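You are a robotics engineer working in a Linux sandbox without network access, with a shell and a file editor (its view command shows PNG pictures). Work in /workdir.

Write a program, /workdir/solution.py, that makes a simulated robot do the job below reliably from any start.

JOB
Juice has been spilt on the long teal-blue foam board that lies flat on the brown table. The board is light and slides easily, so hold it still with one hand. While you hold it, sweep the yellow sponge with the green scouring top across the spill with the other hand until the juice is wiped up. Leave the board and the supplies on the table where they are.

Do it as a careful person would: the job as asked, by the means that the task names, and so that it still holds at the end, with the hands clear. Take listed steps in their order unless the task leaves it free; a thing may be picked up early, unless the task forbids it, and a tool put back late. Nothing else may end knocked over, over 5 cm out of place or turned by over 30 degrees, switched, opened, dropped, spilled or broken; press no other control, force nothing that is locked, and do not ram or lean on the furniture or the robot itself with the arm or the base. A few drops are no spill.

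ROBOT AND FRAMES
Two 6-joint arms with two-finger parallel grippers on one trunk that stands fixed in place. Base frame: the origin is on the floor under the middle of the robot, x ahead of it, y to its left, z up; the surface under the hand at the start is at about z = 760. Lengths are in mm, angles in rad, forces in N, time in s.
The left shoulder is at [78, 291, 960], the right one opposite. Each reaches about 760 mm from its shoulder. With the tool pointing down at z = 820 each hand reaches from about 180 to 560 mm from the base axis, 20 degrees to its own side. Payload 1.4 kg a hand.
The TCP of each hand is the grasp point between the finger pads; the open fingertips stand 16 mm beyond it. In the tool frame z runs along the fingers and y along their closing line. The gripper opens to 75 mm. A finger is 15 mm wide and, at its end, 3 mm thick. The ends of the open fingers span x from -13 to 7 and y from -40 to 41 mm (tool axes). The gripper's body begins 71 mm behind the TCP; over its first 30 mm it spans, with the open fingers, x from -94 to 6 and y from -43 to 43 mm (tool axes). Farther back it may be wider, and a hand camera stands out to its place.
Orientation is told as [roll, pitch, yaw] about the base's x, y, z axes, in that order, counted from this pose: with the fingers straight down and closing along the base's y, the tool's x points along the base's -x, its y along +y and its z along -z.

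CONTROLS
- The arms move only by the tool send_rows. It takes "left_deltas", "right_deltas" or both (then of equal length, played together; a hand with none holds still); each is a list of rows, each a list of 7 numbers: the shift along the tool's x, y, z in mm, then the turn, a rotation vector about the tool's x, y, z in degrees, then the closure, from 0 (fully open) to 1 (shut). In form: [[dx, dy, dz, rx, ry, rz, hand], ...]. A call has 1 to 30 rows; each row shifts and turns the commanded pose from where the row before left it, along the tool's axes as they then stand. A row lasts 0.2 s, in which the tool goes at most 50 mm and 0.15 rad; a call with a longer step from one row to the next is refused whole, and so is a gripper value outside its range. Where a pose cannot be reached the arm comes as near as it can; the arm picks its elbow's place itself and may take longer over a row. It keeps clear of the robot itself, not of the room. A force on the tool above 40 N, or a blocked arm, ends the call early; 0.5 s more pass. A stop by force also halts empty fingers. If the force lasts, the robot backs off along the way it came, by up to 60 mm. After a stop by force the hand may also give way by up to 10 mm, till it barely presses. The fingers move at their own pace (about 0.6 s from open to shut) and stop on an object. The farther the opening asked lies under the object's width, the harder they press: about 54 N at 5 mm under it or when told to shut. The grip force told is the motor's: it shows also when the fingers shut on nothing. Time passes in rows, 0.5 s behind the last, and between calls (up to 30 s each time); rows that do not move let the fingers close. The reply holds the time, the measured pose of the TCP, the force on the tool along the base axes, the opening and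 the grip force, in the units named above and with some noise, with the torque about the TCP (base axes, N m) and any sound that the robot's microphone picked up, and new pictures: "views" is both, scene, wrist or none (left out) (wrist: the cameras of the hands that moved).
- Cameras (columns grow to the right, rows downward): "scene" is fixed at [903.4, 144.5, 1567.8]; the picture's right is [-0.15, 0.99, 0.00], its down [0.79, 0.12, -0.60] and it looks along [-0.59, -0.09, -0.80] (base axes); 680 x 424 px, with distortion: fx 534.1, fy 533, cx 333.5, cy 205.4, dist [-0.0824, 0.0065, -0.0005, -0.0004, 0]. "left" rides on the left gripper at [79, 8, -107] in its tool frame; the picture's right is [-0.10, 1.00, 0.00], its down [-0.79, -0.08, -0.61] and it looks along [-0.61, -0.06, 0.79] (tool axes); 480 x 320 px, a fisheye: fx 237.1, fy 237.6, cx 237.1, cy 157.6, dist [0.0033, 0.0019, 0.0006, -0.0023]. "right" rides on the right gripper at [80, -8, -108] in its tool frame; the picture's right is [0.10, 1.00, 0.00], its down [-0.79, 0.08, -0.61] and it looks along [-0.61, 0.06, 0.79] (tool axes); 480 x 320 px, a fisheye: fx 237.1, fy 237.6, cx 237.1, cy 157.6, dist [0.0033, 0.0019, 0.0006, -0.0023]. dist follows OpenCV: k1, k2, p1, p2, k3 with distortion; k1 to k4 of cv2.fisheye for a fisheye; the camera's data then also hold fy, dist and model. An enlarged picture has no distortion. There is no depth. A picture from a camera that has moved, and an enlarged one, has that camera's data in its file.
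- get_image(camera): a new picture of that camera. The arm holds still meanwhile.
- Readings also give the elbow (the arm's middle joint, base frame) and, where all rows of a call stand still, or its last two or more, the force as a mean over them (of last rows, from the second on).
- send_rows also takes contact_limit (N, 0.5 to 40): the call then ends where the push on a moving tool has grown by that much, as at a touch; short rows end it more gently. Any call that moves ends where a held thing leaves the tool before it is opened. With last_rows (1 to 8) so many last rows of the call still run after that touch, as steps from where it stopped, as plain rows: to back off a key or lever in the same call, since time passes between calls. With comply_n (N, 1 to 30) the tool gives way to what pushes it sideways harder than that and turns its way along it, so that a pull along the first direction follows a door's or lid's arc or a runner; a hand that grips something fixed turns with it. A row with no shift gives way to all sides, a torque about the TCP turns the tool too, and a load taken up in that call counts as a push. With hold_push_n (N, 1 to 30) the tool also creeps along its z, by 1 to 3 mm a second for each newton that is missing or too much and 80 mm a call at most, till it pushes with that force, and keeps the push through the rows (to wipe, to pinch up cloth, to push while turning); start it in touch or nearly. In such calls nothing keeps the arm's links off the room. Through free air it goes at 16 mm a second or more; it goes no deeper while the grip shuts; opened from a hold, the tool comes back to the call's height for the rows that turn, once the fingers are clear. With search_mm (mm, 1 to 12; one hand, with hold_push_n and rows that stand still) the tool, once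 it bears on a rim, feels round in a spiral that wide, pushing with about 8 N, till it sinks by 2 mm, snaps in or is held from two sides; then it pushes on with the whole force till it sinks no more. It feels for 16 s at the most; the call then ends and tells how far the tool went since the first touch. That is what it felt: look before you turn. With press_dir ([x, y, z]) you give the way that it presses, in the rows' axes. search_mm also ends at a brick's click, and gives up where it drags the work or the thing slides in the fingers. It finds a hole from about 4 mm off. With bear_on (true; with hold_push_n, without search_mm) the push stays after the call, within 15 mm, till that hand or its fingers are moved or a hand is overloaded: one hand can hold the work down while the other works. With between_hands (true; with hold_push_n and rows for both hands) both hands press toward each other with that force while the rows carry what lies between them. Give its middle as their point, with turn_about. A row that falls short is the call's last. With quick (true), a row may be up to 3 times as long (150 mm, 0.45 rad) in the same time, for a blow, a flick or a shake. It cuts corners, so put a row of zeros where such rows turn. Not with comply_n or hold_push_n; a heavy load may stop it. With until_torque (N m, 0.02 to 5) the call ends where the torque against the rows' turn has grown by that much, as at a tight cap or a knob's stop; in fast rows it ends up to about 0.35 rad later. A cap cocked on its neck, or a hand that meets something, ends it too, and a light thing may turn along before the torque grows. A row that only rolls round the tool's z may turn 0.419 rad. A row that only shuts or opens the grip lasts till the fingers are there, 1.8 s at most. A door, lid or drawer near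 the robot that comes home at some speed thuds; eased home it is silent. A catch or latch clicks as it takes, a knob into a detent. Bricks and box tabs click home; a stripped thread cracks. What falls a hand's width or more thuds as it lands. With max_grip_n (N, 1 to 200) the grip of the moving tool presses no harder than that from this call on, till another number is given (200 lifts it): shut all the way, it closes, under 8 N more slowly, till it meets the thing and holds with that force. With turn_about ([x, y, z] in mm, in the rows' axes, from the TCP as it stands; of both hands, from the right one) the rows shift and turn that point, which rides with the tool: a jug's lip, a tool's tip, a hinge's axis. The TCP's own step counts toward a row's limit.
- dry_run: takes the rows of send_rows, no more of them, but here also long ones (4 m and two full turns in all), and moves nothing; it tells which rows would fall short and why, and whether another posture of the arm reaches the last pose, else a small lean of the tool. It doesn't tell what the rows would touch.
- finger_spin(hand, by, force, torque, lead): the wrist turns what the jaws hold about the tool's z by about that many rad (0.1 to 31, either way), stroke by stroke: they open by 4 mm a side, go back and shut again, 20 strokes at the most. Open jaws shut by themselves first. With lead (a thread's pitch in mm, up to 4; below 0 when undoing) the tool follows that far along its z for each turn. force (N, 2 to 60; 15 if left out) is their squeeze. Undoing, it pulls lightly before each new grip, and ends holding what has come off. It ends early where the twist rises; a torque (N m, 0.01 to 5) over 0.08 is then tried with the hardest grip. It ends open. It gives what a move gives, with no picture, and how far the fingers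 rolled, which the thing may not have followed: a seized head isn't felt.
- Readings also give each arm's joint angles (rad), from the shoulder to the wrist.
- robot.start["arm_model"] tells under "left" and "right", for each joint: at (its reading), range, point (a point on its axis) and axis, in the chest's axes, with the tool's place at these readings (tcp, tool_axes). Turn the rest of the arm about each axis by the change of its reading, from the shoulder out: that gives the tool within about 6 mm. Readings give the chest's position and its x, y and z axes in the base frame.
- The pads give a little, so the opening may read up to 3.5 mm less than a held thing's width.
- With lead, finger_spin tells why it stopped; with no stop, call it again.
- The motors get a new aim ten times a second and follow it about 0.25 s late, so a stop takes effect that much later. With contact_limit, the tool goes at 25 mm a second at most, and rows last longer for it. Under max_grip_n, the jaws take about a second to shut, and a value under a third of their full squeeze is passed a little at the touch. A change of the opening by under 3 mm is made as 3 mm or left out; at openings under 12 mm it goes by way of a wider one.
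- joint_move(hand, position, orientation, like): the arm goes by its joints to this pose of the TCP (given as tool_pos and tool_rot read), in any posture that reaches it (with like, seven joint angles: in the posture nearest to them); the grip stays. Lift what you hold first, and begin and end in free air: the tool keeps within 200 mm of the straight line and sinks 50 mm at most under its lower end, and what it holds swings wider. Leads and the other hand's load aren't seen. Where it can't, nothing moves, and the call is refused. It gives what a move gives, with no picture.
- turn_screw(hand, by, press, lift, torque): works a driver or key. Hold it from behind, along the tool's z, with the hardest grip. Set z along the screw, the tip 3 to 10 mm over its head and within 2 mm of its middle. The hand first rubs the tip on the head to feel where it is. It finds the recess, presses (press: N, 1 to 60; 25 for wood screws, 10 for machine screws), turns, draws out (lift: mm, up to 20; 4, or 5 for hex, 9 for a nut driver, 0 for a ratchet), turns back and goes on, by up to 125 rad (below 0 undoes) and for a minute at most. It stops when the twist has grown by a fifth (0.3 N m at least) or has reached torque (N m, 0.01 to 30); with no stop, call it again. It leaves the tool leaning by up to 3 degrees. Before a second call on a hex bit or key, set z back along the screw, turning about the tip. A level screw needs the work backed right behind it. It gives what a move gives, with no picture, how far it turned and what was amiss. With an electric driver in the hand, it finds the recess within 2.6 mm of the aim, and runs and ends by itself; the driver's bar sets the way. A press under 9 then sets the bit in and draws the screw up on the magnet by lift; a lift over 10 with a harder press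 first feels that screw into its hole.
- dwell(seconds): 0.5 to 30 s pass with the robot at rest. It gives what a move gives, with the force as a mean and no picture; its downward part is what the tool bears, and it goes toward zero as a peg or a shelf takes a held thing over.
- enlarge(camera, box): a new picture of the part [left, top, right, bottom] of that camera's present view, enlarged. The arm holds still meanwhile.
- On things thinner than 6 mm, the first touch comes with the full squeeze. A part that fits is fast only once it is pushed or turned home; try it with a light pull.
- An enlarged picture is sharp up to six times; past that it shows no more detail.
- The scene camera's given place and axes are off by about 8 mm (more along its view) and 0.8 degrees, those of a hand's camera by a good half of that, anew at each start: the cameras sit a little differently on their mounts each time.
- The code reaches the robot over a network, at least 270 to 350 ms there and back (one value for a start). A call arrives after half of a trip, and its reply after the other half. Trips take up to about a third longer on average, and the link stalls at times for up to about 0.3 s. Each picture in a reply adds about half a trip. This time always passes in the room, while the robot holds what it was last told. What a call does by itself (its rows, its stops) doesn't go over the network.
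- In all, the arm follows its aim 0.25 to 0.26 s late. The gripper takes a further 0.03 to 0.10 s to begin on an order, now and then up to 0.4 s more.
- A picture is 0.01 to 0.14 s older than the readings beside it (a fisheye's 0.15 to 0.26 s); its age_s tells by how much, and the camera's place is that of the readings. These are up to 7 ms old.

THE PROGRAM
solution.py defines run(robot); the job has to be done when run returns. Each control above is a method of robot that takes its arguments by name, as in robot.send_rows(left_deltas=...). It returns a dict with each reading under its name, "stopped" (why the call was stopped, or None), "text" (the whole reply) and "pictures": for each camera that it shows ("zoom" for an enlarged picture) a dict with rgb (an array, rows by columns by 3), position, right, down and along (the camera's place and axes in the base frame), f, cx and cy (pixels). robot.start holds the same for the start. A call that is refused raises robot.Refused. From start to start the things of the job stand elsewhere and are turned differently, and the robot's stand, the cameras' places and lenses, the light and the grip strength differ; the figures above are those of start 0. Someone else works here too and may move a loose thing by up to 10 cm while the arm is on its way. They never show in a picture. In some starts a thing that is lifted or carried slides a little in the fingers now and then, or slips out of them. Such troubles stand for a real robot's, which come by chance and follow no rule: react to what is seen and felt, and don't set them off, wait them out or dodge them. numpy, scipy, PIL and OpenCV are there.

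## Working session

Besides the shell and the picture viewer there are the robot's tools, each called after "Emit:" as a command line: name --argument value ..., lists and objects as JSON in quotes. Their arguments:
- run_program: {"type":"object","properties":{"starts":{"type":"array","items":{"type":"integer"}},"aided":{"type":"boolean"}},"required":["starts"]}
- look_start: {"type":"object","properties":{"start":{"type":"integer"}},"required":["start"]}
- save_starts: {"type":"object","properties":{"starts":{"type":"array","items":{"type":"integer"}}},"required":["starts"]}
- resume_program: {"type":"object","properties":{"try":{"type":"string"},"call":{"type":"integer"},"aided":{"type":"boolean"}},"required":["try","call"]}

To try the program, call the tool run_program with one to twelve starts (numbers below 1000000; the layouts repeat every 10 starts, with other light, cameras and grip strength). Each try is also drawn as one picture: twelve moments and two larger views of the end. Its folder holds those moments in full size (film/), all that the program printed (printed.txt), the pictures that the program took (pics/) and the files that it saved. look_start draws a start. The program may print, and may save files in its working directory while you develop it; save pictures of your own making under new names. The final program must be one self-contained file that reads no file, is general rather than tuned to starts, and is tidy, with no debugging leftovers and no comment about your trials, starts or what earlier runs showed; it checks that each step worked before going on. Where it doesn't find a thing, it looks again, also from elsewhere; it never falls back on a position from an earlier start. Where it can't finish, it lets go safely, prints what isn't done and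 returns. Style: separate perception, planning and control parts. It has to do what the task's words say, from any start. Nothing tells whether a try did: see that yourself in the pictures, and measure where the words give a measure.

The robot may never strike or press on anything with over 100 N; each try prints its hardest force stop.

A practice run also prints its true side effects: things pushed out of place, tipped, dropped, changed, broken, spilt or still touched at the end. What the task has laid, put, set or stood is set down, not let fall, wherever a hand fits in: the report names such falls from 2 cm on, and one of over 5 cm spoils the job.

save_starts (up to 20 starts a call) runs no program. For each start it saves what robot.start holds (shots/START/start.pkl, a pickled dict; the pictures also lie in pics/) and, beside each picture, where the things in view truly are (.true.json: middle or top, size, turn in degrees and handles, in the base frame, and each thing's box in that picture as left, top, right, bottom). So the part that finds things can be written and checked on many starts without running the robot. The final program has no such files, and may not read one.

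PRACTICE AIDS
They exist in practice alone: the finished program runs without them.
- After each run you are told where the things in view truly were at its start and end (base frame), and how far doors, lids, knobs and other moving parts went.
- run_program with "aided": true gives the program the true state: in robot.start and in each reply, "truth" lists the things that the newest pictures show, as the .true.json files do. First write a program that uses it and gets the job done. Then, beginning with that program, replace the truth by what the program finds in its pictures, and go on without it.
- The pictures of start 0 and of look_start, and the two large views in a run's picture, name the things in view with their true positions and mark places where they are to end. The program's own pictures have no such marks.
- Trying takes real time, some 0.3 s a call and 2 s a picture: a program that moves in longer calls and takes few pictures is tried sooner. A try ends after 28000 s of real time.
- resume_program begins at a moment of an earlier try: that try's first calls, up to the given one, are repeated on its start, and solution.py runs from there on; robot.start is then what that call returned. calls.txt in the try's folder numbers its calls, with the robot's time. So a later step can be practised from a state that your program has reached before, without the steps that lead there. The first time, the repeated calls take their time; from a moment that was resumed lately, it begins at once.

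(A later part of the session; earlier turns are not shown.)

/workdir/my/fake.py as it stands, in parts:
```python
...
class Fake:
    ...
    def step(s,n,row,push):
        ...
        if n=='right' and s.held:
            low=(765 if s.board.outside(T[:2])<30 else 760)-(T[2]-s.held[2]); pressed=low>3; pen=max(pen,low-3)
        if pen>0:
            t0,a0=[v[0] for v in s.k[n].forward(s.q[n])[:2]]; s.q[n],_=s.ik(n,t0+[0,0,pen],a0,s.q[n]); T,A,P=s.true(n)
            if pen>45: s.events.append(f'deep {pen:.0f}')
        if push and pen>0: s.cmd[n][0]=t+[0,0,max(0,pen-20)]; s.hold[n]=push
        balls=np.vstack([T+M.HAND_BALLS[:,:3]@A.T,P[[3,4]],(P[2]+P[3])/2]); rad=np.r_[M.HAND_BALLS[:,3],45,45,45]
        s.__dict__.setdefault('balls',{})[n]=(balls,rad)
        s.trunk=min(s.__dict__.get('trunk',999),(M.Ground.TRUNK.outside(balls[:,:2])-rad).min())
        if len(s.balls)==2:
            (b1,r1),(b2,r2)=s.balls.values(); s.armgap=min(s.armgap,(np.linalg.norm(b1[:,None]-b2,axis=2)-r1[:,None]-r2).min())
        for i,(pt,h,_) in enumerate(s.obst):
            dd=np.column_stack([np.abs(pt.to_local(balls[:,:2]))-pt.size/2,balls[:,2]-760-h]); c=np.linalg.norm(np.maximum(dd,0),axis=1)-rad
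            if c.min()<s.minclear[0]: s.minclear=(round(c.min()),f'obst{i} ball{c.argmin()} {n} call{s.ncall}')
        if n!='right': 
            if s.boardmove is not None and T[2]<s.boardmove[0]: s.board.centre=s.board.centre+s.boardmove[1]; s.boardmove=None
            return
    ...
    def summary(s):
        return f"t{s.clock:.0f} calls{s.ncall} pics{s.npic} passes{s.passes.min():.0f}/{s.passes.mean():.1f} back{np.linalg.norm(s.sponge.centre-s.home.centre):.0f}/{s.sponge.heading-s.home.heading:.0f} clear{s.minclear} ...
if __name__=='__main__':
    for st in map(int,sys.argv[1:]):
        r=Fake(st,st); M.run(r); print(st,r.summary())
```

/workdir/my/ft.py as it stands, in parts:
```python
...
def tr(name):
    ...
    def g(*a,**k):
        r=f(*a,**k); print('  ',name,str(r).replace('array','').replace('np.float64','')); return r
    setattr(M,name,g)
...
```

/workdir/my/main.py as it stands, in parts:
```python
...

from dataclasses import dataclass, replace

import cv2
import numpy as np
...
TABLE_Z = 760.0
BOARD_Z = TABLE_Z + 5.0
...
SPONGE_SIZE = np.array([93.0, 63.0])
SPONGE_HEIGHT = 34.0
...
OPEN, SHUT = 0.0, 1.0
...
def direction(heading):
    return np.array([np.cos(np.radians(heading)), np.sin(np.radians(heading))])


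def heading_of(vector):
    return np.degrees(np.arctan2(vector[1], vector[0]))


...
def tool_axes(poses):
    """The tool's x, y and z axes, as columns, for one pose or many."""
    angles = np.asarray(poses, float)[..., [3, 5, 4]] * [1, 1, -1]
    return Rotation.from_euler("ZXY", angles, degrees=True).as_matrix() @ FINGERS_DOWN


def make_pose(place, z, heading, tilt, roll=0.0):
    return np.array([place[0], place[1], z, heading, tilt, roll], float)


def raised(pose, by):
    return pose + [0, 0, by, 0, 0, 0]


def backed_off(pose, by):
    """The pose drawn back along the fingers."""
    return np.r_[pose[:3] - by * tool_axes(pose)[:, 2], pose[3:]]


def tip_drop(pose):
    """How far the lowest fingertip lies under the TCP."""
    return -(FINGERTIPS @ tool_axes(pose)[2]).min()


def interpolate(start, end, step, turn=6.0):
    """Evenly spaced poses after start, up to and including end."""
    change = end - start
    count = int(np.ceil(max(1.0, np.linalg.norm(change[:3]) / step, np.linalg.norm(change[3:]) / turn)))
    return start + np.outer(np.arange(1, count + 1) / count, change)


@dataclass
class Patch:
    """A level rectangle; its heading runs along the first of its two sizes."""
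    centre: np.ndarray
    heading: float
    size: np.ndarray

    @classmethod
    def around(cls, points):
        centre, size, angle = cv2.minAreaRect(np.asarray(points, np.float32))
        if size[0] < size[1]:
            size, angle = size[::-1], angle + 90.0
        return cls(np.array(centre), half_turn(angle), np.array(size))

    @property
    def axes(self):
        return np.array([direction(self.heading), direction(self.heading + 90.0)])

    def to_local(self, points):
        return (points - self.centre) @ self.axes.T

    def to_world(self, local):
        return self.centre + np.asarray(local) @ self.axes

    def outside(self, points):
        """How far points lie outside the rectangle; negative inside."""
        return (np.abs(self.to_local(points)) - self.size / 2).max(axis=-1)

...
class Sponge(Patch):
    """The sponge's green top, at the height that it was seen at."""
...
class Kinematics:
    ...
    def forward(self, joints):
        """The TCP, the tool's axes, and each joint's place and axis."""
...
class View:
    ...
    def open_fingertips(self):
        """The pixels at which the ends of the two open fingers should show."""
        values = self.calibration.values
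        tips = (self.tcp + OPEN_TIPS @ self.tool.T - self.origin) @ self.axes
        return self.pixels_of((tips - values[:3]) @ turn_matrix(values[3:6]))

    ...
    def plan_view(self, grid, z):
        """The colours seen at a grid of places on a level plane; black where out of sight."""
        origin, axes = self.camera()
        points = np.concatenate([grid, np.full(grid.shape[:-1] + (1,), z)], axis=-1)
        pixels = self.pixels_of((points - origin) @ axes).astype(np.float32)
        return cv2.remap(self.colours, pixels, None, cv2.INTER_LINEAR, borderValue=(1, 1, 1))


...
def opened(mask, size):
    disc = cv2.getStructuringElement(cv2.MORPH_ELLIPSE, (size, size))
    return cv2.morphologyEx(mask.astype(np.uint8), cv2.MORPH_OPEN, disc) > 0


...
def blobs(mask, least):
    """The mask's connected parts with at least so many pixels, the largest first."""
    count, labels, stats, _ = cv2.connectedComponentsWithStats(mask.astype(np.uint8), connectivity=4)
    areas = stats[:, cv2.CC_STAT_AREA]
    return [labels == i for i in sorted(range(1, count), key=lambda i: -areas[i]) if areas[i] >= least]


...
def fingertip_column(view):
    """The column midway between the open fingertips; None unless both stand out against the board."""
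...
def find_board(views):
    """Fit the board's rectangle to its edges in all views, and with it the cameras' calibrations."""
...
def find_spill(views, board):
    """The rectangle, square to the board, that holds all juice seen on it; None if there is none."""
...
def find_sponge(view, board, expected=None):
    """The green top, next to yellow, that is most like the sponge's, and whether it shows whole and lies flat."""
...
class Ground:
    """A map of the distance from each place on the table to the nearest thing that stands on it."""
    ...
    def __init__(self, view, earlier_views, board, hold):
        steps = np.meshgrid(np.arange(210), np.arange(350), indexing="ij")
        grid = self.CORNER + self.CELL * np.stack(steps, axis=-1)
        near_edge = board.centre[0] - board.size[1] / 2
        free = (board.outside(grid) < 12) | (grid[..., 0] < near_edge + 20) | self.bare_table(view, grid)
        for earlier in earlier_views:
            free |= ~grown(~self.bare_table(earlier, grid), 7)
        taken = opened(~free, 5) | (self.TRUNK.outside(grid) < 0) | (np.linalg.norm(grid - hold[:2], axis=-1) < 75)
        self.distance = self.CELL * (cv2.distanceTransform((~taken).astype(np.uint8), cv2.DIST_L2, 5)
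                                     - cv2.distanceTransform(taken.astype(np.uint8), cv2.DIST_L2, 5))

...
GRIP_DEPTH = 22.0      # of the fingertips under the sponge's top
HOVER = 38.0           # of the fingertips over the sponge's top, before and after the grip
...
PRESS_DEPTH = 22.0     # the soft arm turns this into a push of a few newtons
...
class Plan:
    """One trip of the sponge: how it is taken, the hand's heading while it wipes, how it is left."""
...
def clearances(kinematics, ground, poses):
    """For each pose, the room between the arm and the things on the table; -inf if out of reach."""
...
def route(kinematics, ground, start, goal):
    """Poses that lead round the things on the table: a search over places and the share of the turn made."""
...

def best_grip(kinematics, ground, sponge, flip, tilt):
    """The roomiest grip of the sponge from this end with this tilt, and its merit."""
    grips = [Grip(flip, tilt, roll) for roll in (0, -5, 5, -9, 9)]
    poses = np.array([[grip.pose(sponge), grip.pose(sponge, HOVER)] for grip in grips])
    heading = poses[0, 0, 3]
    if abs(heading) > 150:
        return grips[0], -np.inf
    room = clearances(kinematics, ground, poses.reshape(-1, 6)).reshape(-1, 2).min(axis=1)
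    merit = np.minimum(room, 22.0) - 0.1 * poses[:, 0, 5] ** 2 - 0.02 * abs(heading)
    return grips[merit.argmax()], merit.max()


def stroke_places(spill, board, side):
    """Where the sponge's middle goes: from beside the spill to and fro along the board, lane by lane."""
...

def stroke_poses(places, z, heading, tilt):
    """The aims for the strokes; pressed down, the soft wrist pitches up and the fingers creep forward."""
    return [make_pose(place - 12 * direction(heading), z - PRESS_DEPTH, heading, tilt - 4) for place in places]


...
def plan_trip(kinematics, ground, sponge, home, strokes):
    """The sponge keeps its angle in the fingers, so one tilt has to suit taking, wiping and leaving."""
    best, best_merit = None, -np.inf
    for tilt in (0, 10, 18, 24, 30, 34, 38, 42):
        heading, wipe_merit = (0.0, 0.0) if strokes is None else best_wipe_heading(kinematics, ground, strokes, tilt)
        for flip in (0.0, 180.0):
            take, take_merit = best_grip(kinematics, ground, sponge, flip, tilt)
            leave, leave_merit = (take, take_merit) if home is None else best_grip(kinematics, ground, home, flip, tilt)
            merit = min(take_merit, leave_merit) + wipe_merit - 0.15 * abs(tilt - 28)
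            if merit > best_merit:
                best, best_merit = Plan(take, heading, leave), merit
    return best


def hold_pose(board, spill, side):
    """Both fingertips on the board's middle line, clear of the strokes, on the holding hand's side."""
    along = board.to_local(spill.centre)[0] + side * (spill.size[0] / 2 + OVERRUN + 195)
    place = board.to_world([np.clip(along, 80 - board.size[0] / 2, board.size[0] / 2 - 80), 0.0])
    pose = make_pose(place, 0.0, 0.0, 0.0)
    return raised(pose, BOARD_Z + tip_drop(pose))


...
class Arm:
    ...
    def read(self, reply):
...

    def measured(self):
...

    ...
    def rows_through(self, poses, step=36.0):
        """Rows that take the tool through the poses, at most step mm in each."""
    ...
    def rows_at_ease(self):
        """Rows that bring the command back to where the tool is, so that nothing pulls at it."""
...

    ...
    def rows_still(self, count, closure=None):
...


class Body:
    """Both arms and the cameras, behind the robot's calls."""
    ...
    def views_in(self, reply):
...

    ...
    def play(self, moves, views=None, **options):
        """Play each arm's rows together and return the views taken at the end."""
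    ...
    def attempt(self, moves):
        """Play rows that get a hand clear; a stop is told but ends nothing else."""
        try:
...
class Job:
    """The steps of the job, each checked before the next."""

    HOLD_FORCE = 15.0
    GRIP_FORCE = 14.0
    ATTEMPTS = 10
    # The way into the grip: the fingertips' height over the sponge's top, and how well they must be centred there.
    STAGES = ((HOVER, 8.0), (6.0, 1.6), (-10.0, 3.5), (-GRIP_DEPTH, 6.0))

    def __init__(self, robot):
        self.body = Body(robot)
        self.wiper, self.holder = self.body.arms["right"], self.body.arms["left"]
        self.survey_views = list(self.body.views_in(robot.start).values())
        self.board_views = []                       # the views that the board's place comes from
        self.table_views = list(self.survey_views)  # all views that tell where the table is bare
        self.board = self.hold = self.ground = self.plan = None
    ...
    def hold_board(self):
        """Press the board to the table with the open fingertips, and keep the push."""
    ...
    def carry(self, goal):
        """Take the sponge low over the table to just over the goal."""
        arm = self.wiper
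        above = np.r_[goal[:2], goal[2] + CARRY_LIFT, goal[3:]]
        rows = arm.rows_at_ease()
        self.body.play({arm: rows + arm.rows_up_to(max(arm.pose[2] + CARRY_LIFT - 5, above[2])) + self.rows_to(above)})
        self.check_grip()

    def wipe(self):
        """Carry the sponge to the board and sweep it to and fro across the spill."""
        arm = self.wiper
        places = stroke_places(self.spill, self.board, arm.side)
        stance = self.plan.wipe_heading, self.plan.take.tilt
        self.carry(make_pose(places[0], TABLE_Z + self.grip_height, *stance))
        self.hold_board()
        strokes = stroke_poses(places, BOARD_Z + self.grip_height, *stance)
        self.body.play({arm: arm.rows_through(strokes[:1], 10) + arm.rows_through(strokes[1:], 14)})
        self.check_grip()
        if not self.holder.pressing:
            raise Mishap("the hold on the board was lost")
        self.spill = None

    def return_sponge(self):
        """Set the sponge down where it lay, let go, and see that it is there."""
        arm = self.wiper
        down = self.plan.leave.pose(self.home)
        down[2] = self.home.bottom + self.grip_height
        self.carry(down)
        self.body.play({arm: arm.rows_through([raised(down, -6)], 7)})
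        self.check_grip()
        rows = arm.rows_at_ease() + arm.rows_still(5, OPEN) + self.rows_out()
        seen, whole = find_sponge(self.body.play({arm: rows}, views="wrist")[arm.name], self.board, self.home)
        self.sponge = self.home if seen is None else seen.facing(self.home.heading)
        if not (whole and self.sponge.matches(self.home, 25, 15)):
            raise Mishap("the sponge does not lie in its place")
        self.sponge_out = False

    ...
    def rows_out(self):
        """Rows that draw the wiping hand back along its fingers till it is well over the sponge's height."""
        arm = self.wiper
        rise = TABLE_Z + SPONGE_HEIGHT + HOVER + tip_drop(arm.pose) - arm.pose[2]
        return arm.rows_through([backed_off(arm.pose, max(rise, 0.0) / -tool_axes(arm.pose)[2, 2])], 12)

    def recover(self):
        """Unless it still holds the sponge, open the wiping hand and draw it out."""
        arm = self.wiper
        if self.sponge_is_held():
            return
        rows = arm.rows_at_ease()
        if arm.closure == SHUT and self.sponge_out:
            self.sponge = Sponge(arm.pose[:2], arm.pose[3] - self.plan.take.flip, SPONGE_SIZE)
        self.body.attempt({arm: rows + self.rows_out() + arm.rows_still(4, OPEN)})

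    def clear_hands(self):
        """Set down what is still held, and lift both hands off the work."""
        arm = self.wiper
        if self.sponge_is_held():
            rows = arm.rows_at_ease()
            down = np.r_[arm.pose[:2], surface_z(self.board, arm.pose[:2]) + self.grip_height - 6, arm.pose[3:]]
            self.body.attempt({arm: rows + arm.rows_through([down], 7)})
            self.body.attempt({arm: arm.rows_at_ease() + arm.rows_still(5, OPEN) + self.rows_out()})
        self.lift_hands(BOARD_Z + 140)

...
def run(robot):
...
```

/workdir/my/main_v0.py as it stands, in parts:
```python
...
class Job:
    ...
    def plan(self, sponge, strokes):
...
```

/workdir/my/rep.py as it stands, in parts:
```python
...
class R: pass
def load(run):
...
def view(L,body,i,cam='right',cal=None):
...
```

```bash
cd /workdir/my; python3 - <<'E'
s=open('main.py').read()
def rep(a,b):
    global s
    assert s.count(a)==1,a
    s=s.replace(a,b)
a=s.index('@dataclass\nclass Grip:'); b=s.index('@dataclass\nclass Plan:')
s=s[:a]+'''@dataclass
class Grip:
    """How the hand stands to the sponge: from which end it comes, its tilt and roll, and how far behind the middle."""
    flip: float
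    tilt: float
    roll: float
    behind: float

    def pose(self, sponge, height=-np.inf):
        """The grip itself, or the pose on the way into it with the lower fingertip this high over the sponge's top."""
        heading = (sponge.heading + self.flip + 180.0) % 360.0 - 180.0
        pose = make_pose(sponge.centre - self.behind * direction(heading), sponge.top, heading, self.tilt)
        pose += [0, 0, tip_drop(pose) - GRIP_DEPTH, 0, 0, self.roll]
        return drawn_back(pose, sponge.top + height)


'''+s[b:]
rep('''def backed_off(pose, by):
    """The pose drawn back along the fingers."""
    return np.r_[pose[:3] - by * tool_axes(pose)[:, 2], pose[3:]]


''','')
rep('''def interpolate(''','''def drawn_back(pose, z):
    """The pose drawn back along the fingers till no fingertip is under this height."""
    fingers = tool_axes(pose)[:, 2]
    return np.r_[pose[:3] + max(0.0, z + tip_drop(pose) - pose[2]) * fingers / fingers[2], pose[3:]]


def interpolate(''')
rep('''def best_grip(kinematics, ground, sponge, flip, tilt):
    """The roomiest grip of the sponge from this end with this tilt, and its merit."""
    grips = [Grip(flip, tilt, roll) for roll in (0, -5, 5, -9, 9)]
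    poses = np.array([[grip.pose(sponge), grip.pose(sponge, HOVER)] for grip in grips])
    heading = poses[0, 0, 3]
    if abs(heading) > 150:
        return grips[0], -np.inf
''','''def best_grip(kinematics, ground, sponge, grip):
    """This grip with the roll that gives it most room, and its merit."""
    grips = [replace(grip, roll=roll) for roll in (0, -5, 5, -9, 9)]
    poses = np.array([[grip.pose(sponge), grip.pose(sponge, HOVER)] for grip in grips])
    heading = poses[0, 0, 3]
    if abs(heading) > 150:
        return grip, -np.inf
''')
rep('''        for flip in (0.0, 180.0):
            take, take_merit = best_grip(kinematics, ground, sponge, flip, tilt)
            leave, leave_merit = (take, take_merit) if home is None else best_grip(kinematics, ground, home, flip, tilt)
            merit = min(take_merit, leave_merit) + wipe_merit - 0.15 * abs(tilt - 28)
''','''        for flip, off_centre in product((0.0, 180.0), (0.0, 12.0)):
            grip = Grip(flip, tilt, 0.0, 0.25 * tilt + off_centre)
            take, take_merit = best_grip(kinematics, ground, sponge, grip)
            leave, leave_merit = (take, take_merit) if home is None else best_grip(kinematics, ground, home, grip)
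            merit = min(take_merit, leave_merit) + wipe_merit - 0.15 * abs(tilt - 28) - 0.3 * off_centre
''')
rep('from dataclasses import dataclass, replace\n','from dataclasses import dataclass, replace\nfrom itertools import product\n')
rep('''def stroke_poses(places, z, heading, tilt):
    """The aims for the strokes; pressed down, the soft wrist pitches up and the fingers creep forward."""
    return [make_pose(place - 12 * direction(heading), z - PRESS_DEPTH, heading, tilt - 4) for place in places]
''','''def stroke_poses(places, z, plan):
    """The aims for the strokes; pressed down, the soft wrist pitches up and the fingers creep forward."""
    behind = (plan.take.behind + 10) * direction(plan.wipe_heading)
    return [make_pose(place - behind, z - PRESS_DEPTH, plan.wipe_heading, plan.take.tilt - 4) for place in places]
''')
rep('''        stance = self.plan.wipe_heading, self.plan.take.tilt
        self.carry(make_pose(places[0], TABLE_Z + self.grip_height, *stance))
        self.hold_board()
        strokes = stroke_poses(places, BOARD_Z + self.grip_height, *stance)
''','''        strokes = stroke_poses(places, BOARD_Z + self.grip_height, self.plan)
        self.carry(make_pose(strokes[0], TABLE_Z + self.grip_height, self.plan.wipe_heading, self.plan.take.tilt))
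        self.hold_board()
''')
rep('(-GRIP_DEPTH, 6.0))','(-np.inf, 6.0))')
rep('''        """Rows that draw the wiping hand back along its fingers till it is well over the sponge's height."""
        arm = self.wiper
        rise = TABLE_Z + SPONGE_HEIGHT + HOVER + tip_drop(arm.pose) - arm.pose[2]
        return arm.rows_through([backed_off(arm.pose, max(rise, 0.0) / -tool_axes(arm.pose)[2, 2])], 12)
''','''        """Rows that open the wiping hand where it is and draw it back till it is well over the sponge."""
        arm = self.wiper
        rows = arm.rows_at_ease() + arm.rows_still(5, OPEN)
        return rows + arm.rows_through([drawn_back(arm.pose, TABLE_Z + SPONGE_HEIGHT + HOVER)], 12)
''')
rep('''        rows = arm.rows_at_ease() + arm.rows_still(5, OPEN) + self.rows_out()
        seen, whole = find_sponge(self.body.play({arm: rows}, views="wrist")[arm.name], self.board, self.home)
''','''        view = self.body.play({arm: self.rows_out()}, views="wrist")[arm.name]
        seen, whole = find_sponge(view, self.board, self.home)
''')
rep('''        rows = arm.rows_at_ease()
        if arm.closure == SHUT and self.sponge_out:
            self.sponge = Sponge(arm.pose[:2], arm.pose[3] - self.plan.take.flip, SPONGE_SIZE)
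        self.body.attempt({arm: rows + self.rows_out() + arm.rows_still(4, OPEN)})
''','''        if arm.closure == SHUT and self.sponge_out:
            self.sponge = replace(self.sponge, centre=arm.measured()[:2])
        self.body.attempt({arm: self.rows_out()})
''')
rep('self.body.attempt({arm: arm.rows_at_ease() + arm.rows_still(5, OPEN) + self.rows_out()})','self.body.attempt({arm: self.rows_out()})')
open('main.py','w').write(s)
E
grep -n "flip" main.py
```

```text
541:    flip: float
548:        heading = (sponge.heading + self.flip + 180.0) % 360.0 - 180.0
639:        for flip, off_centre in product((0.0, 180.0), (0.0, 12.0)):
640:            grip = Grip(flip, tilt, 0.0, 0.25 * tilt + off_centre)
```

```bash
cd /workdir/my; python3 - <<'E'
s=open('main.py').read()
a="            self.sponge = replace(self.sponge, centre=arm.measured()[:2])\n"
assert a in s
s=s.replace(a,"            pose = arm.measured()\n            self.sponge = Sponge(pose[:2], pose[3] - self.plan.take.flip, SPONGE_SIZE)\n")
open('main.py','w').write(s)
f=open('fake.py').read()
f=f.replace("        r=Fake(st,st); M.run(r); print(st,r.summary())","""        def pt(*a,_f=M.__dict__.setdefault('_pt',M.plan_trip)):
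            p=_f(*a); print('   ',p); return p
        M.plan_trip=pt
        r=Fake(st,st); M.run(r); print(st,r.summary())""")
open('fake.py','w').write(f)
E
cd /workdir; export OMP_NUM_THREADS=1 OPENBLAS_NUM_THREADS=1; (python3 my/fake.py 0 1 2 3 4 5 6 7 8 9 > /tmp/f1.txt 2>&1 & python3 my/fake.py 10 11 12 13 14 15 16 17 18 19 > /tmp/f2.txt 2>&1; wait); cat /tmp/f1.txt /tmp/f2.txt | grep -v "^The juice" | sed 's/np.float64//g'
```

```text
    Plan(take=Grip(flip=0.0, tilt=42, roll=9, behind=22.5), wipe_heading=(35.656938091999855), leave=Grip(flip=0.0, tilt=42, roll=9, behind=22.5))
0 t67 calls21 pics16 passes4/6.0 back0/2 clear(18, 'obst0 ball10 right call18') arms100 trunk1 ['grip [-26.  -2.] 0 z28', 'release -3']
    Plan(take=Grip(flip=0.0, tilt=38, roll=-5, behind=9.5), wipe_heading=(46.58552451862016), leave=Grip(flip=0.0, tilt=38, roll=-5, behind=9.5))
1 t70 calls20 pics15 passes4/5.9 back5/2 clear(19, 'obst4 ball2 right call18') arms77 trunk2 ['grip [-12.   0.] 0 z30', 'release -3']
    Plan(take=Grip(flip=0.0, tilt=34, roll=0, behind=8.5), wipe_heading=(46.38456703822842), leave=Grip(flip=0.0, tilt=34, roll=0, behind=8.5))
2 t72 calls20 pics15 passes4/5.9 back4/0 clear(64, 'obst8 sponge call16') arms68 trunk20 ['grip [-10.  -3.] -0 z32', 'release -3']
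    Plan(take=Grip(flip=0.0, tilt=30, roll=0, behind=7.5), wipe_heading=(41.637624965893636), leave=Grip(flip=0.0, tilt=30, roll=0, behind=7.5))
3 t74 calls20 pics15 passes2/5.9 back1/0 clear(30, 'obst4 ball4 right call16') arms62 trunk19 ['grip [-13.  -4.] 0 z32', 'release -3']
    Plan(take=Grip(flip=0.0, tilt=34, roll=9, behind=8.5), wipe_heading=(41.18244725211552), leave=Grip(flip=0.0, tilt=34, roll=9, behind=8.5))
4 t67 calls21 pics16 passes4/6.0 back1/-0 clear(9, 'obst0 ball10 right call11') arms71 trunk25 ['grip [-10.  -0.] 0 z32', 'release -3']
    Plan(take=Grip(flip=0.0, tilt=30, roll=0, behind=7.5), wipe_heading=(37.37847574538099), leave=Grip(flip=0.0, tilt=30, roll=0, behind=7.5))
5 t67 calls20 pics15 passes4/6.0 back1/0 clear(38, 'obst4 ball11 right call18') arms63 trunk34 ['grip [-9.  0.] -0 z32', 'release -3']
    Plan(take=Grip(flip=0.0, tilt=30, roll=0, behind=7.5), wipe_heading=(51.862432964328036), leave=Grip(flip=0.0, tilt=30, roll=0, behind=7.5))
6 t78 calls21 pics15 passes4/5.9 back1/0 clear(13, 'obst4 ball4 right call18') arms64 trunk7 ['grip [-9. -2.] -0 z26', 'release -3']
    Plan(take=Grip(flip=0.0, tilt=24, roll=0, behind=6.0), wipe_heading=(42.379301683179854), leave=Grip(flip=0.0, tilt=24, roll=0, behind=6.0))
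7 t67 calls20 pics15 passes4/5.9 back2/0 clear(22, 'obst4 ball15 right call7') arms51 trunk-12 ['grip [-3.  4.] -0 z31', 'release -3']
    Plan(take=Grip(flip=0.0, tilt=30, roll=0, behind=7.5), wipe_heading=(41.90346865980599), leave=Grip(flip=0.0, tilt=30, roll=0, behind=7.5))
8 t63 calls20 pics15 passes4/6.0 back0/-0 clear(58, 'obst0 sponge call12') arms61 trunk31 ['grip [-11.   1.] -0 z30', 'release -3']
    Plan(take=Grip(flip=0.0, tilt=42, roll=9, behind=22.5), wipe_heading=(32.90065500889085), leave=Grip(flip=0.0, tilt=42, roll=9, behind=22.5))
9 t65 calls20 pics15 passes4/6.0 back1/1 clear(16, 'obst0 ball10 right call17') arms82 trunk1 ['grip [-27.   1.] -1 z26', 'release -3']
    Plan(take=Grip(flip=0.0, tilt=42, roll=9, behind=22.5), wipe_heading=(35.75002754783793), leave=Grip(flip=0.0, tilt=42, roll=9, behind=22.5))
10 t65 calls20 pics15 passes4/5.9 back1/0 clear(16, 'obst0 ball10 right call17') arms95 trunk-1 ['grip [-25.  -0.] -1 z27', 'release -3']
    Plan(take=Grip(flip=0.0, tilt=42, roll=-5, behind=10.5), wipe_heading=(46.29825637805699), leave=Grip(flip=0.0, tilt=42, roll=-5, behind=10.5))
11 t70 calls20 pics15 passes4/5.8 back5/1 clear(18, 'obst4 ball2 right call18') arms85 trunk-8 ['grip [-11.  -1.] -0 z28', 'release -3']
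    Plan(take=Grip(flip=0.0, tilt=34, roll=0, behind=8.5), wipe_heading=(45.53365978953843), leave=Grip(flip=0.0, tilt=34, roll=0, behind=8.5))
12 t72 calls20 pics15 passes4/6.0 back1/0 clear(65, 'obst0 sponge call15') arms71 trunk21 ['grip [-14.  -1.] -0 z30', 'release -3']
    Plan(take=Grip(flip=0.0, tilt=30, roll=0, behind=7.5), wipe_heading=(41.16018778654301), leave=Grip(flip=0.0, tilt=30, roll=0, behind=7.5))
13 t73 calls20 pics15 passes4/6.0 back1/0 clear(28, 'obst4 ball4 right call18') arms67 trunk-7 ['grip [-10.  -7.] 0 z32', 'release -3']
    Plan(take=Grip(flip=0.0, tilt=38, roll=9, behind=9.5), wipe_heading=(43.23762357406944), leave=Grip(flip=0.0, tilt=38, roll=9, behind=9.5))
14 t66 calls20 pics15 passes4/5.7 back0/-1 clear(2, 'obst0 ball10 right call16') arms71 trunk20 ['grip [-15.   4.] -0 z32', 'release -3']
    Plan(take=Grip(flip=0.0, tilt=30, roll=0, behind=7.5), wipe_heading=(37.01493245170437), leave=Grip(flip=0.0, tilt=30, roll=0, behind=7.5))
15 t67 calls20 pics15 passes4/6.0 back1/0 clear(38, 'obst4 ball11 right call7') arms64 trunk36 ['grip [-6. -4.] -0 z29', 'release -3']
    Plan(take=Grip(flip=0.0, tilt=30, roll=0, behind=7.5), wipe_heading=(51.77268326096212), leave=Grip(flip=0.0, tilt=30, roll=0, behind=7.5))
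16 t78 calls21 pics15 passes4/5.8 back1/0 clear(15, 'obst4 ball4 right call18') arms66 trunk-9 ['grip [-7.  2.] -0 z27', 'release -3']
    Plan(take=Grip(flip=0.0, tilt=30, roll=-9, behind=7.5), wipe_heading=(42.37082704481292), leave=Grip(flip=0.0, tilt=30, roll=-9, behind=7.5))
17 t66 calls20 pics15 passes4/6.0 back1/0 clear(10, 'obst4 ball15 right call18') arms67 trunk13 ['grip [-11.  -1.] -0 z33', 'release -3']
    Plan(take=Grip(flip=0.0, tilt=30, roll=0, behind=7.5), wipe_heading=(41.3762202966099), leave=Grip(flip=0.0, tilt=30, roll=0, behind=7.5))
18 t64 calls20 pics15 passes4/6.0 back1/0 clear(59, 'obst0 sponge call12') arms60 trunk40 ['grip [-11.  -3.] -0 z29', 'release -3']
    Plan(take=Grip(flip=0.0, tilt=42, roll=9, behind=22.5), wipe_heading=(33.68127050303392), leave=Grip(flip=0.0, tilt=42, roll=9, behind=22.5))
19 t65 calls20 pics15 passes4/6.0 back0/0 clear(20, 'obst0 ball10 right call17') arms86 trunk32 ['grip [-26.  -2.] -0 z29', 'release -3']
```

```bash
cd /workdir; cat > my/c15.py <<'E'
from rep import *
import glob,os
gs=[]
for s in (0,1,3,5,6,9):
    L,b=load(f'007_start{s}')
    st=[view(L,b,0,c,cal=6) for c in ('scene','left','right')]
    vs=[view(L,b,1,cal=6),view(L,b,5,cal=6)]; B=M.find_board(st+vs)
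    G=M.Ground(vs[1],st+vs[:1],B,L[3][3]['left'][0]); im=np.clip(vs[1].plan_view(G.CORNER+4*np.stack(np.meshgrid(np.arange(210),np.arange(350),indexing='ij'),-1),760)*1.3,0,255).astype(np.uint8)
    im[G.distance<0]=im[G.distance<0]*.5+[127,0,0]; im=cv2.resize(im[:,:260],None,fx=2,fy=2)
    T=[t for t in L[0][2]['truth'] if t['name']!='teal foam board' and abs(t['centre'][2]-t['size'][2]/2-760)<8]
    for t in T:
        P=M.Patch(np.array(t['centre'][:2]),t.get('yaw',0),np.array(t['size'][:2])); C=P.to_world(np.array([[1,1],[1,-1],[-1,-1],[-1,1]])*P.size/2)
        cv2.polylines(im,[((C-G.CORNER)/2)[:,::-1].astype(np.int32)],True,(255,255,0))
    sp,w=M.find_sponge(vs[1],B); k=b.arms['right'].kinematics; spill=M.find_spill([vs[0]],B); pl=M.stroke_places(spill,B,-1)
    plan=M.plan_trip(k,G,sp,None,pl); print(s,plan,M.clearances(k,G,plan.take.pose(sp)[None]))
    a=M.raised(plan.take.pose(sp),20); e=M.make_pose(M.stroke_poses(pl,790,plan)[0],a[2],plan.wipe_heading,plan.take.tilt)
    way=np.array([a]+M.route(k,G,a,e)); print(M.clearances(k,G,way))
    for p in way:
        q=((p[:2]-G.CORNER)/2)[::-1]; cv2.arrowedLine(im,tuple(q.astype(int)),tuple((q+12*M.direction(p[3])[::-1]).astype(int)),(0,255,0))
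    gs.append(im)
cv2.imwrite('my/a.png',np.vstack([np.hstack(gs[:3]),np.hstack(gs[3:])])[...,::-1])
E
python3 my/c15.py
```

```text
Traceback (most recent call last):
  File "/workdir/my/c15.py", line 10, in <module>
    T=[t for t in L[0][2]['truth'] if t['name']!='teal foam board' and abs(t['centre'][2]-t['size'][2]/2-760)<8]
                                                                                          ~^^^^^^^^
KeyError: 'size'
```

View /workdir/my/a.png

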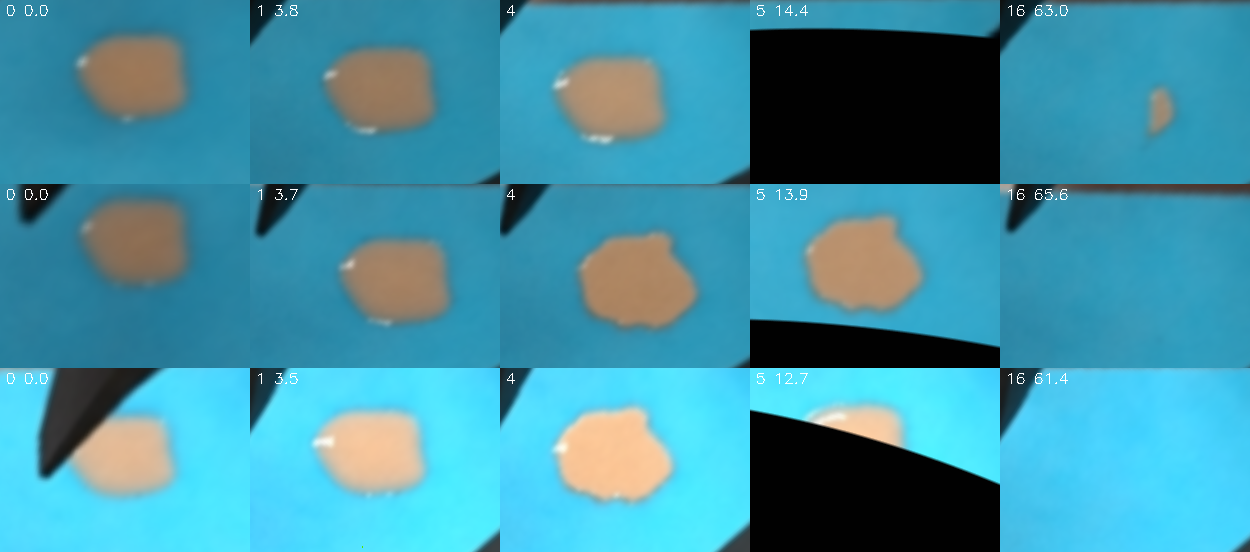

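```bash
cd /workdir/my; python3 - <<'E'
s=open('main.py').read()
a=s.index('def stroke_poses'); b=s.index('def hold_pose')
s=s[:a]+'''def stroke_poses(places, z, heading, grip):
    """The aims for the strokes; pressed down, the soft wrist pitches up and the fingers creep forward."""
    return [make_pose(place - (grip.behind + 10) * direction(heading), z, heading, grip.tilt - 4) for place in places]


def best_wipe_heading(kinematics, ground, places, grip):
    """The heading, as near to the arm's own as it can be, that reaches all strokes; and its merit."""
    along_arm = heading_of(places.mean(axis=0) - kinematics.points[0, :2])
    swings = np.array([0.0, -12.0, 12.0, -25.0, 25.0, -40.0, 40.0])
    poses = np.vstack([stroke_poses(places, BOARD_Z + 25, along_arm + swing, grip) for swing in swings])
    room = clearances(kinematics, ground, poses).reshape(len(swings), -1).min(axis=1)
    merit = np.minimum(room, 25.0) - 0.1 * np.abs(swings)
    return along_arm + swings[merit.argmax()], merit.max()


def plan_trip(kinematics, ground, sponge, home, places):
    """The sponge keeps its place in the fingers, so one grip has to suit taking, wiping and leaving."""
    best, best_merit = None, -np.inf
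    for flip, tilt, off_centre in product((0.0, 180.0), (0, 10, 18, 24, 30, 34, 38, 42), (0.0, 12.0)):
        grip = Grip(flip, tilt, 0.0, 0.25 * tilt + off_centre)
        take, take_merit = best_grip(kinematics, ground, sponge, grip)
        leave, leave_merit = (take, take_merit) if home is None else best_grip(kinematics, ground, home, grip)
        heading, wipe_merit = (0.0, 0.0) if places is None else best_wipe_heading(kinematics, ground, places, grip)
        merit = min(take_merit, leave_merit) + wipe_merit - 0.15 * abs(tilt - 28) - 0.3 * off_centre
        if merit > best_merit:
            best, best_merit = Plan(take, heading, leave), merit
    return best


'''+s[b:]
x='''        strokes = stroke_poses(places, BOARD_Z + self.grip_height, self.plan)
        self.carry(make_pose(strokes[0], TABLE_Z + self.grip_height, self.plan.wipe_heading, self.plan.take.tilt))
'''
assert x in s
s=s.replace(x,'''        heading, grip = self.plan.wipe_heading, self.plan.take
        strokes = stroke_poses(places, BOARD_Z + self.grip_height - PRESS_DEPTH, heading, grip)
        self.carry(make_pose(strokes[0], TABLE_Z + self.grip_height, heading, grip.tilt))
''')
open('main.py','w').write(s)
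f=open('fake.py').read()
f=f.replace("s.trunk=min(s.__dict__.get('trunk',999),(M.Ground.TRUNK.outside(balls[:,:2])-rad).min())","c=M.Ground.TRUNK.outside(balls[:,:2])-rad; s.trunk=min(s.__dict__.get('trunk',(999,)),(round(c.min()),n[0],s.ncall,int(c.argmin())))").replace("trunk{s.trunk:.0f}","trunk{s.trunk}")
open('fake.py','w').write(f)
c=open('c15.py').read()
c=c.replace("if t['name']!='teal foam board' and","if t['name']!='teal foam board' and 'size' in t and 'centre' in t and").replace("M.stroke_poses(pl,790,plan)","M.stroke_poses(pl,790,plan.wipe_heading,plan.take)")
open('c15.py','w').write(c)
E
cd /workdir; python3 my/c15.py | sed 's/np.float64//g'
```

```text
0 Plan(take=Grip(flip=0.0, tilt=42, roll=5, behind=10.5), wipe_heading=(36.24956785749773), leave=Grip(flip=0.0, tilt=42, roll=5, behind=10.5)) [-4.8]
[-4.8 14.4 39.2 50.3 50.4 48.8 44.8 46.4 52.  67.1 83.7]
1 Plan(take=Grip(flip=0.0, tilt=42, roll=-5, behind=10.5), wipe_heading=(58.47194177451457), leave=Grip(flip=0.0, tilt=42, roll=-5, behind=10.5)) [24.]
[24.  47.2 64.8 71.1 82.3 74.1 63.7 69.4 56.7]
3 Plan(take=Grip(flip=0.0, tilt=42, roll=0, behind=10.5), wipe_heading=(42.40783182170159), leave=Grip(flip=0.0, tilt=42, roll=0, behind=10.5)) [56.]
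[ 56.   78.4  99.9 123.9 112.  107.  103.   99.  103. ]
5 Plan(take=Grip(flip=0.0, tilt=38, roll=0, behind=9.5), wipe_heading=(49.12179479532459), leave=Grip(flip=0.0, tilt=38, roll=0, behind=9.5)) [64.6]
[ 64.6  87.2 112.2 113.2 123.1 137.5 122.2]
6 Plan(take=Grip(flip=0.0, tilt=38, roll=0, behind=9.5), wipe_heading=(52.81492876180108), leave=Grip(flip=0.0, tilt=38, roll=0, behind=9.5)) [32.]
[ 32.  48.  68.  88. 104.  96.  84.  76.  68.  64.  75.]
9 Plan(take=Grip(flip=0.0, tilt=42, roll=9, behind=22.5), wipe_heading=(33.07090506146744), leave=Grip(flip=0.0, tilt=42, roll=9, behind=22.5)) [18.4]
[ 18.4  36.7  52.   68.8  89.5 118.2 142.6 160.8 137.4]
```

View /workdir/my/a.png

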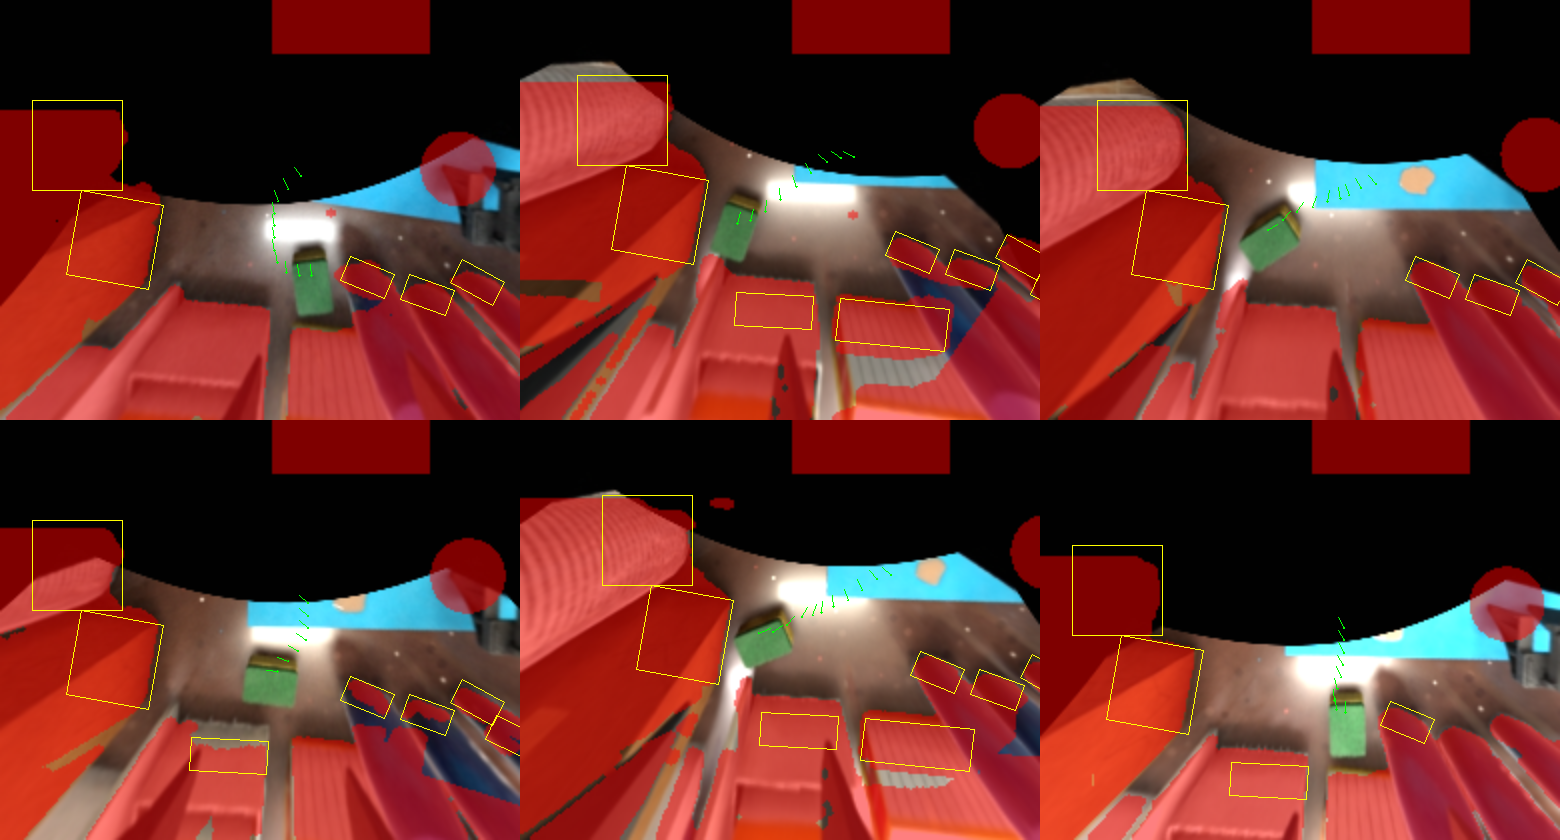

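```bash
cd /workdir/my; python3 - <<'E'
s=open('main.py').read()
a="        taken = opened(~free, 5) | (self.TRUNK.outside(grid) < 0) | (np.linalg.norm(grid - hold[:2], axis=-1) < 75)\n"
assert a in s
s=s.replace(a,'''        taken = (self.TRUNK.outside(grid) < 0) | (np.linalg.norm(grid - hold[:2], axis=-1) < 75)
        for blob in blobs(opened(~free, 5), 150):
            taken |= blob
''')
open('main.py','w').write(s)
c=open('c15.py').read()
c=c.replace("L[3][3]['left'][0]","M.hold_pose(B,M.find_spill([vs[0]],B),1)")
open('c15.py','w').write(c)
E
cd /workdir; python3 my/c15.py | sed 's/np.float64//g'
cat > my/c16.py <<'E'
from rep import *
import pickle,glob
from cam import truth
for s in range(20):
    r=R(); r.start=pickle.load(open(f'/workdir/shots/{s}/start.pkl','rb')); b=M.Body(r); V=b.views_in(r.start); B=M.find_board(list(V.values()))
    out=[]
    for n,v in V.items():
        sp=M.find_spill([v],B); out.append(f"{n[0]} "+('None' if sp is None else f"{B.to_local(sp.centre).round()} {sp.size}"))
    print(s,' | '.join(out), [None if a.calibration.fingertips is None else a.calibration.values[0].round(1) for a in b.arms.values()])
for run in sorted(glob.glob('/workdir/runs/007*')):
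    L,b=load(run.split('/')[-1])
    for i,(tag,kw,r,st) in enumerate(L):
        if 'right' in r.get('pictures',{}) and i>0 and ('inspect' in tag or 'survey' in tag or 'check_board' in tag):
            v=view(L,b,i); B=M.find_board([v]+([view(L,b,i,'scene')] if 'scene' in r['pictures'] else [])) or B
            sp=M.find_spill([v],B); print(run[-6:],i,tag,'None' if sp is None else f"{B.to_local(sp.centre).round()} {sp.size}",M.fingertip_column(v),v.open_fingertips()[:,0].mean())
E
python3 my/c16.py | sed 's/np.float64//g'
```

```text
0 Plan(take=Grip(flip=0.0, tilt=42, roll=5, behind=22.5), wipe_heading=(36.24956785749773), leave=Grip(flip=0.0, tilt=42, roll=5, behind=22.5)) [4.]
[  4.   34.4  59.1  83.1 114.2 143.7 124.5 100.5  73.3]
1 Plan(take=Grip(flip=0.0, tilt=34, roll=-5, behind=8.5), wipe_heading=(46.47194177451457), leave=Grip(flip=0.0, tilt=34, roll=-5, behind=8.5)) [23.2]
[23.2 46.4 66.4 84.  99.1 87.9 82.3 78.4 76. ]
3 Plan(take=Grip(flip=0.0, tilt=30, roll=0, behind=7.5), wipe_heading=(42.40783182170159), leave=Grip(flip=0.0, tilt=30, roll=0, behind=7.5)) [36.8]
[ 36.8  59.2  88.  108.  124.  128.7 127.9 132.  124. ]
5 Plan(take=Grip(flip=0.0, tilt=30, roll=0, behind=7.5), wipe_heading=(37.12179479532459), leave=Grip(flip=0.0, tilt=30, roll=0, behind=7.5)) [62.3]
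[ 62.3  84.7  94.3  95.6 115.  131.9 119.2]
6 Plan(take=Grip(flip=0.0, tilt=34, roll=0, behind=8.5), wipe_heading=(52.81492876180108), leave=Grip(flip=0.0, tilt=34, roll=0, behind=8.5)) [24.]
[ 24.   48.   68.   88.  100.  119.2 112.  100.   84.   72.   68.   80. ]
9 Plan(take=Grip(flip=0.0, tilt=42, roll=9, behind=22.5), wipe_heading=(33.07090506146744), leave=Grip(flip=0.0, tilt=42, roll=9, behind=22.5)) [18.4]
[ 18.4  36.7  52.   68.8  89.5 118.2 142.6 160.8 137.4]
0 s [-101.  -48.] [58. 64.] | r [-100.  -50.] [60. 64.] | l [-100.  -50.] [60. 64.] [None, None]
1 s [-99. -49.] [68. 52.] | r [-97. -50.] [68. 54.] | l [-97. -51.] [68. 52.] [None, None]
2 s [-98. -48.] [68. 54.] | r [-98. -51.] [68. 52.] | l [-100.  -51.] [68. 52.] [(1.5), None]
3 s [-98. -49.] [66. 54.] | r [-97. -51.] [68. 54.] | l [-101.  -51.] [68. 54.] [(0.8), None]
4 s [-98. -49.] [68. 54.] | r [-98. -51.] [68. 54.] | l [-100.  -51.] [68. 54.] [(1.4), None]
5 s [-98. -50.] [68. 56.] | r [-98. -51.] [68. 54.] | l [-99. -51.] [70. 54.] [(-0.4), None]
6 s [-95. -49.] [62. 62.] | r [-95. -51.] [62. 58.] | l [-99. -51.] [62. 58.] [None, None]
7 s [-97. -49.] [68. 54.] | r [-92. -51.] [54. 54.] | l [-97. -53.] [68. 54.] [None, None]
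8 s [-98. -49.] [68. 54.] | r [-98. -52.] [68. 52.] | l [-97. -53.] [66. 54.] [None, None]
9 s [-110.  -47.] [42. 50.] | r [-96. -52.] [66. 52.] | l [-97. -52.] [68. 52.] [(1.3), None]
10 s [-96. -32.] [52. 36.] | r [-100.  -51.] [60. 66.] | l [-103.  -52.] [62. 64.] [None, None]
11 s [-101.  -47.] [74. 60.] | r [-98. -50.] [68. 54.] | l [-100.  -52.] [68. 54.] [None, None]
12 s [-101.  -51.] [72. 54.] | r [-99. -51.] [68. 54.] | l [-101.  -52.] [68. 52.] [(0.2), None]
13 s [-101.  -51.] [70. 54.] | r [-98. -51.] [68. 54.] | l [-100.  -51.] [68. 54.] [(0.3), None]
14 s [-98. -51.] [68. 58.] | r [-92. -50.] [56. 52.] | l [-102.  -51.] [68. 54.] [None, None]
15 s [-98. -49.] [68. 54.] | r [-98. -52.] [68. 52.] | l [-99. -52.] [70. 52.] [(6.9), None]
16 s [-96. -48.] [60. 60.] | r [-93. -51.] [62. 62.] | l [-97. -51.] [62. 58.] [None, None]
17 s [-99. -49.] [68. 54.] | r [-99. -51.] [68. 54.] | l [-96. -51.] [70. 54.] [None, None]
18 s [-100.  -49.] [68. 54.] | r [-96. -53.] [68. 54.] | l [-99. -51.] [70. 54.] [(-1.9), None]
19 s [-98. -48.] [68. 52.] | r [-113.  -52.] [38. 52.] | l [-85. -52.] [42. 52.] [None, None]
start0 1 survey [-98. -49.] [60. 66.] 238.54615384615383 238.54964684135496
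start0 4 hold_board/check_board [-99. -50.] [62. 64.] 238.45 238.44951391211612
start1 1 survey [-97. -50.] [68. 54.] 238.48660714285714 238.4912483655187
start1 4 hold_board/check_board [-97. -51.] [70. 54.] 238.59375 238.5873462526742
start1 16 inspect [-69. -43.] [20. 32.] 238.48660714285714 238.49506382329207
start3 1 survey [-97. -51.] [70. 54.] 240.09615384615384 240.07582398952127
start3 4 hold_board/check_board [-96. -50.] [76. 64.] 240.09615384615384 240.07900553776705
start3 16 inspect None 240.14880952380952 240.12831486768096
start5 1 survey [-98. -51.] [68. 54.] 237.0 236.9958351817415
start5 4 hold_board/check_board [-99. -52.] [70. 56.] 237.0 237.00134567643906
start6 1 survey [-94. -50.] [64. 60.] 237.90416666666667 237.888271602902
start6 4 hold_board/check_board [-95. -50.] [62. 60.] 237.90416666666667 237.89019201442957
start9 1 survey [-96. -51.] [68. 54.] 241.14285714285714 241.11950338250415
start9 4 hold_board/check_board [-96. -51.] [76. 62.] 241.20054945054946 241.16922534386578
start9 16 inspect None 241.14285714285714 241.12148818906053
```

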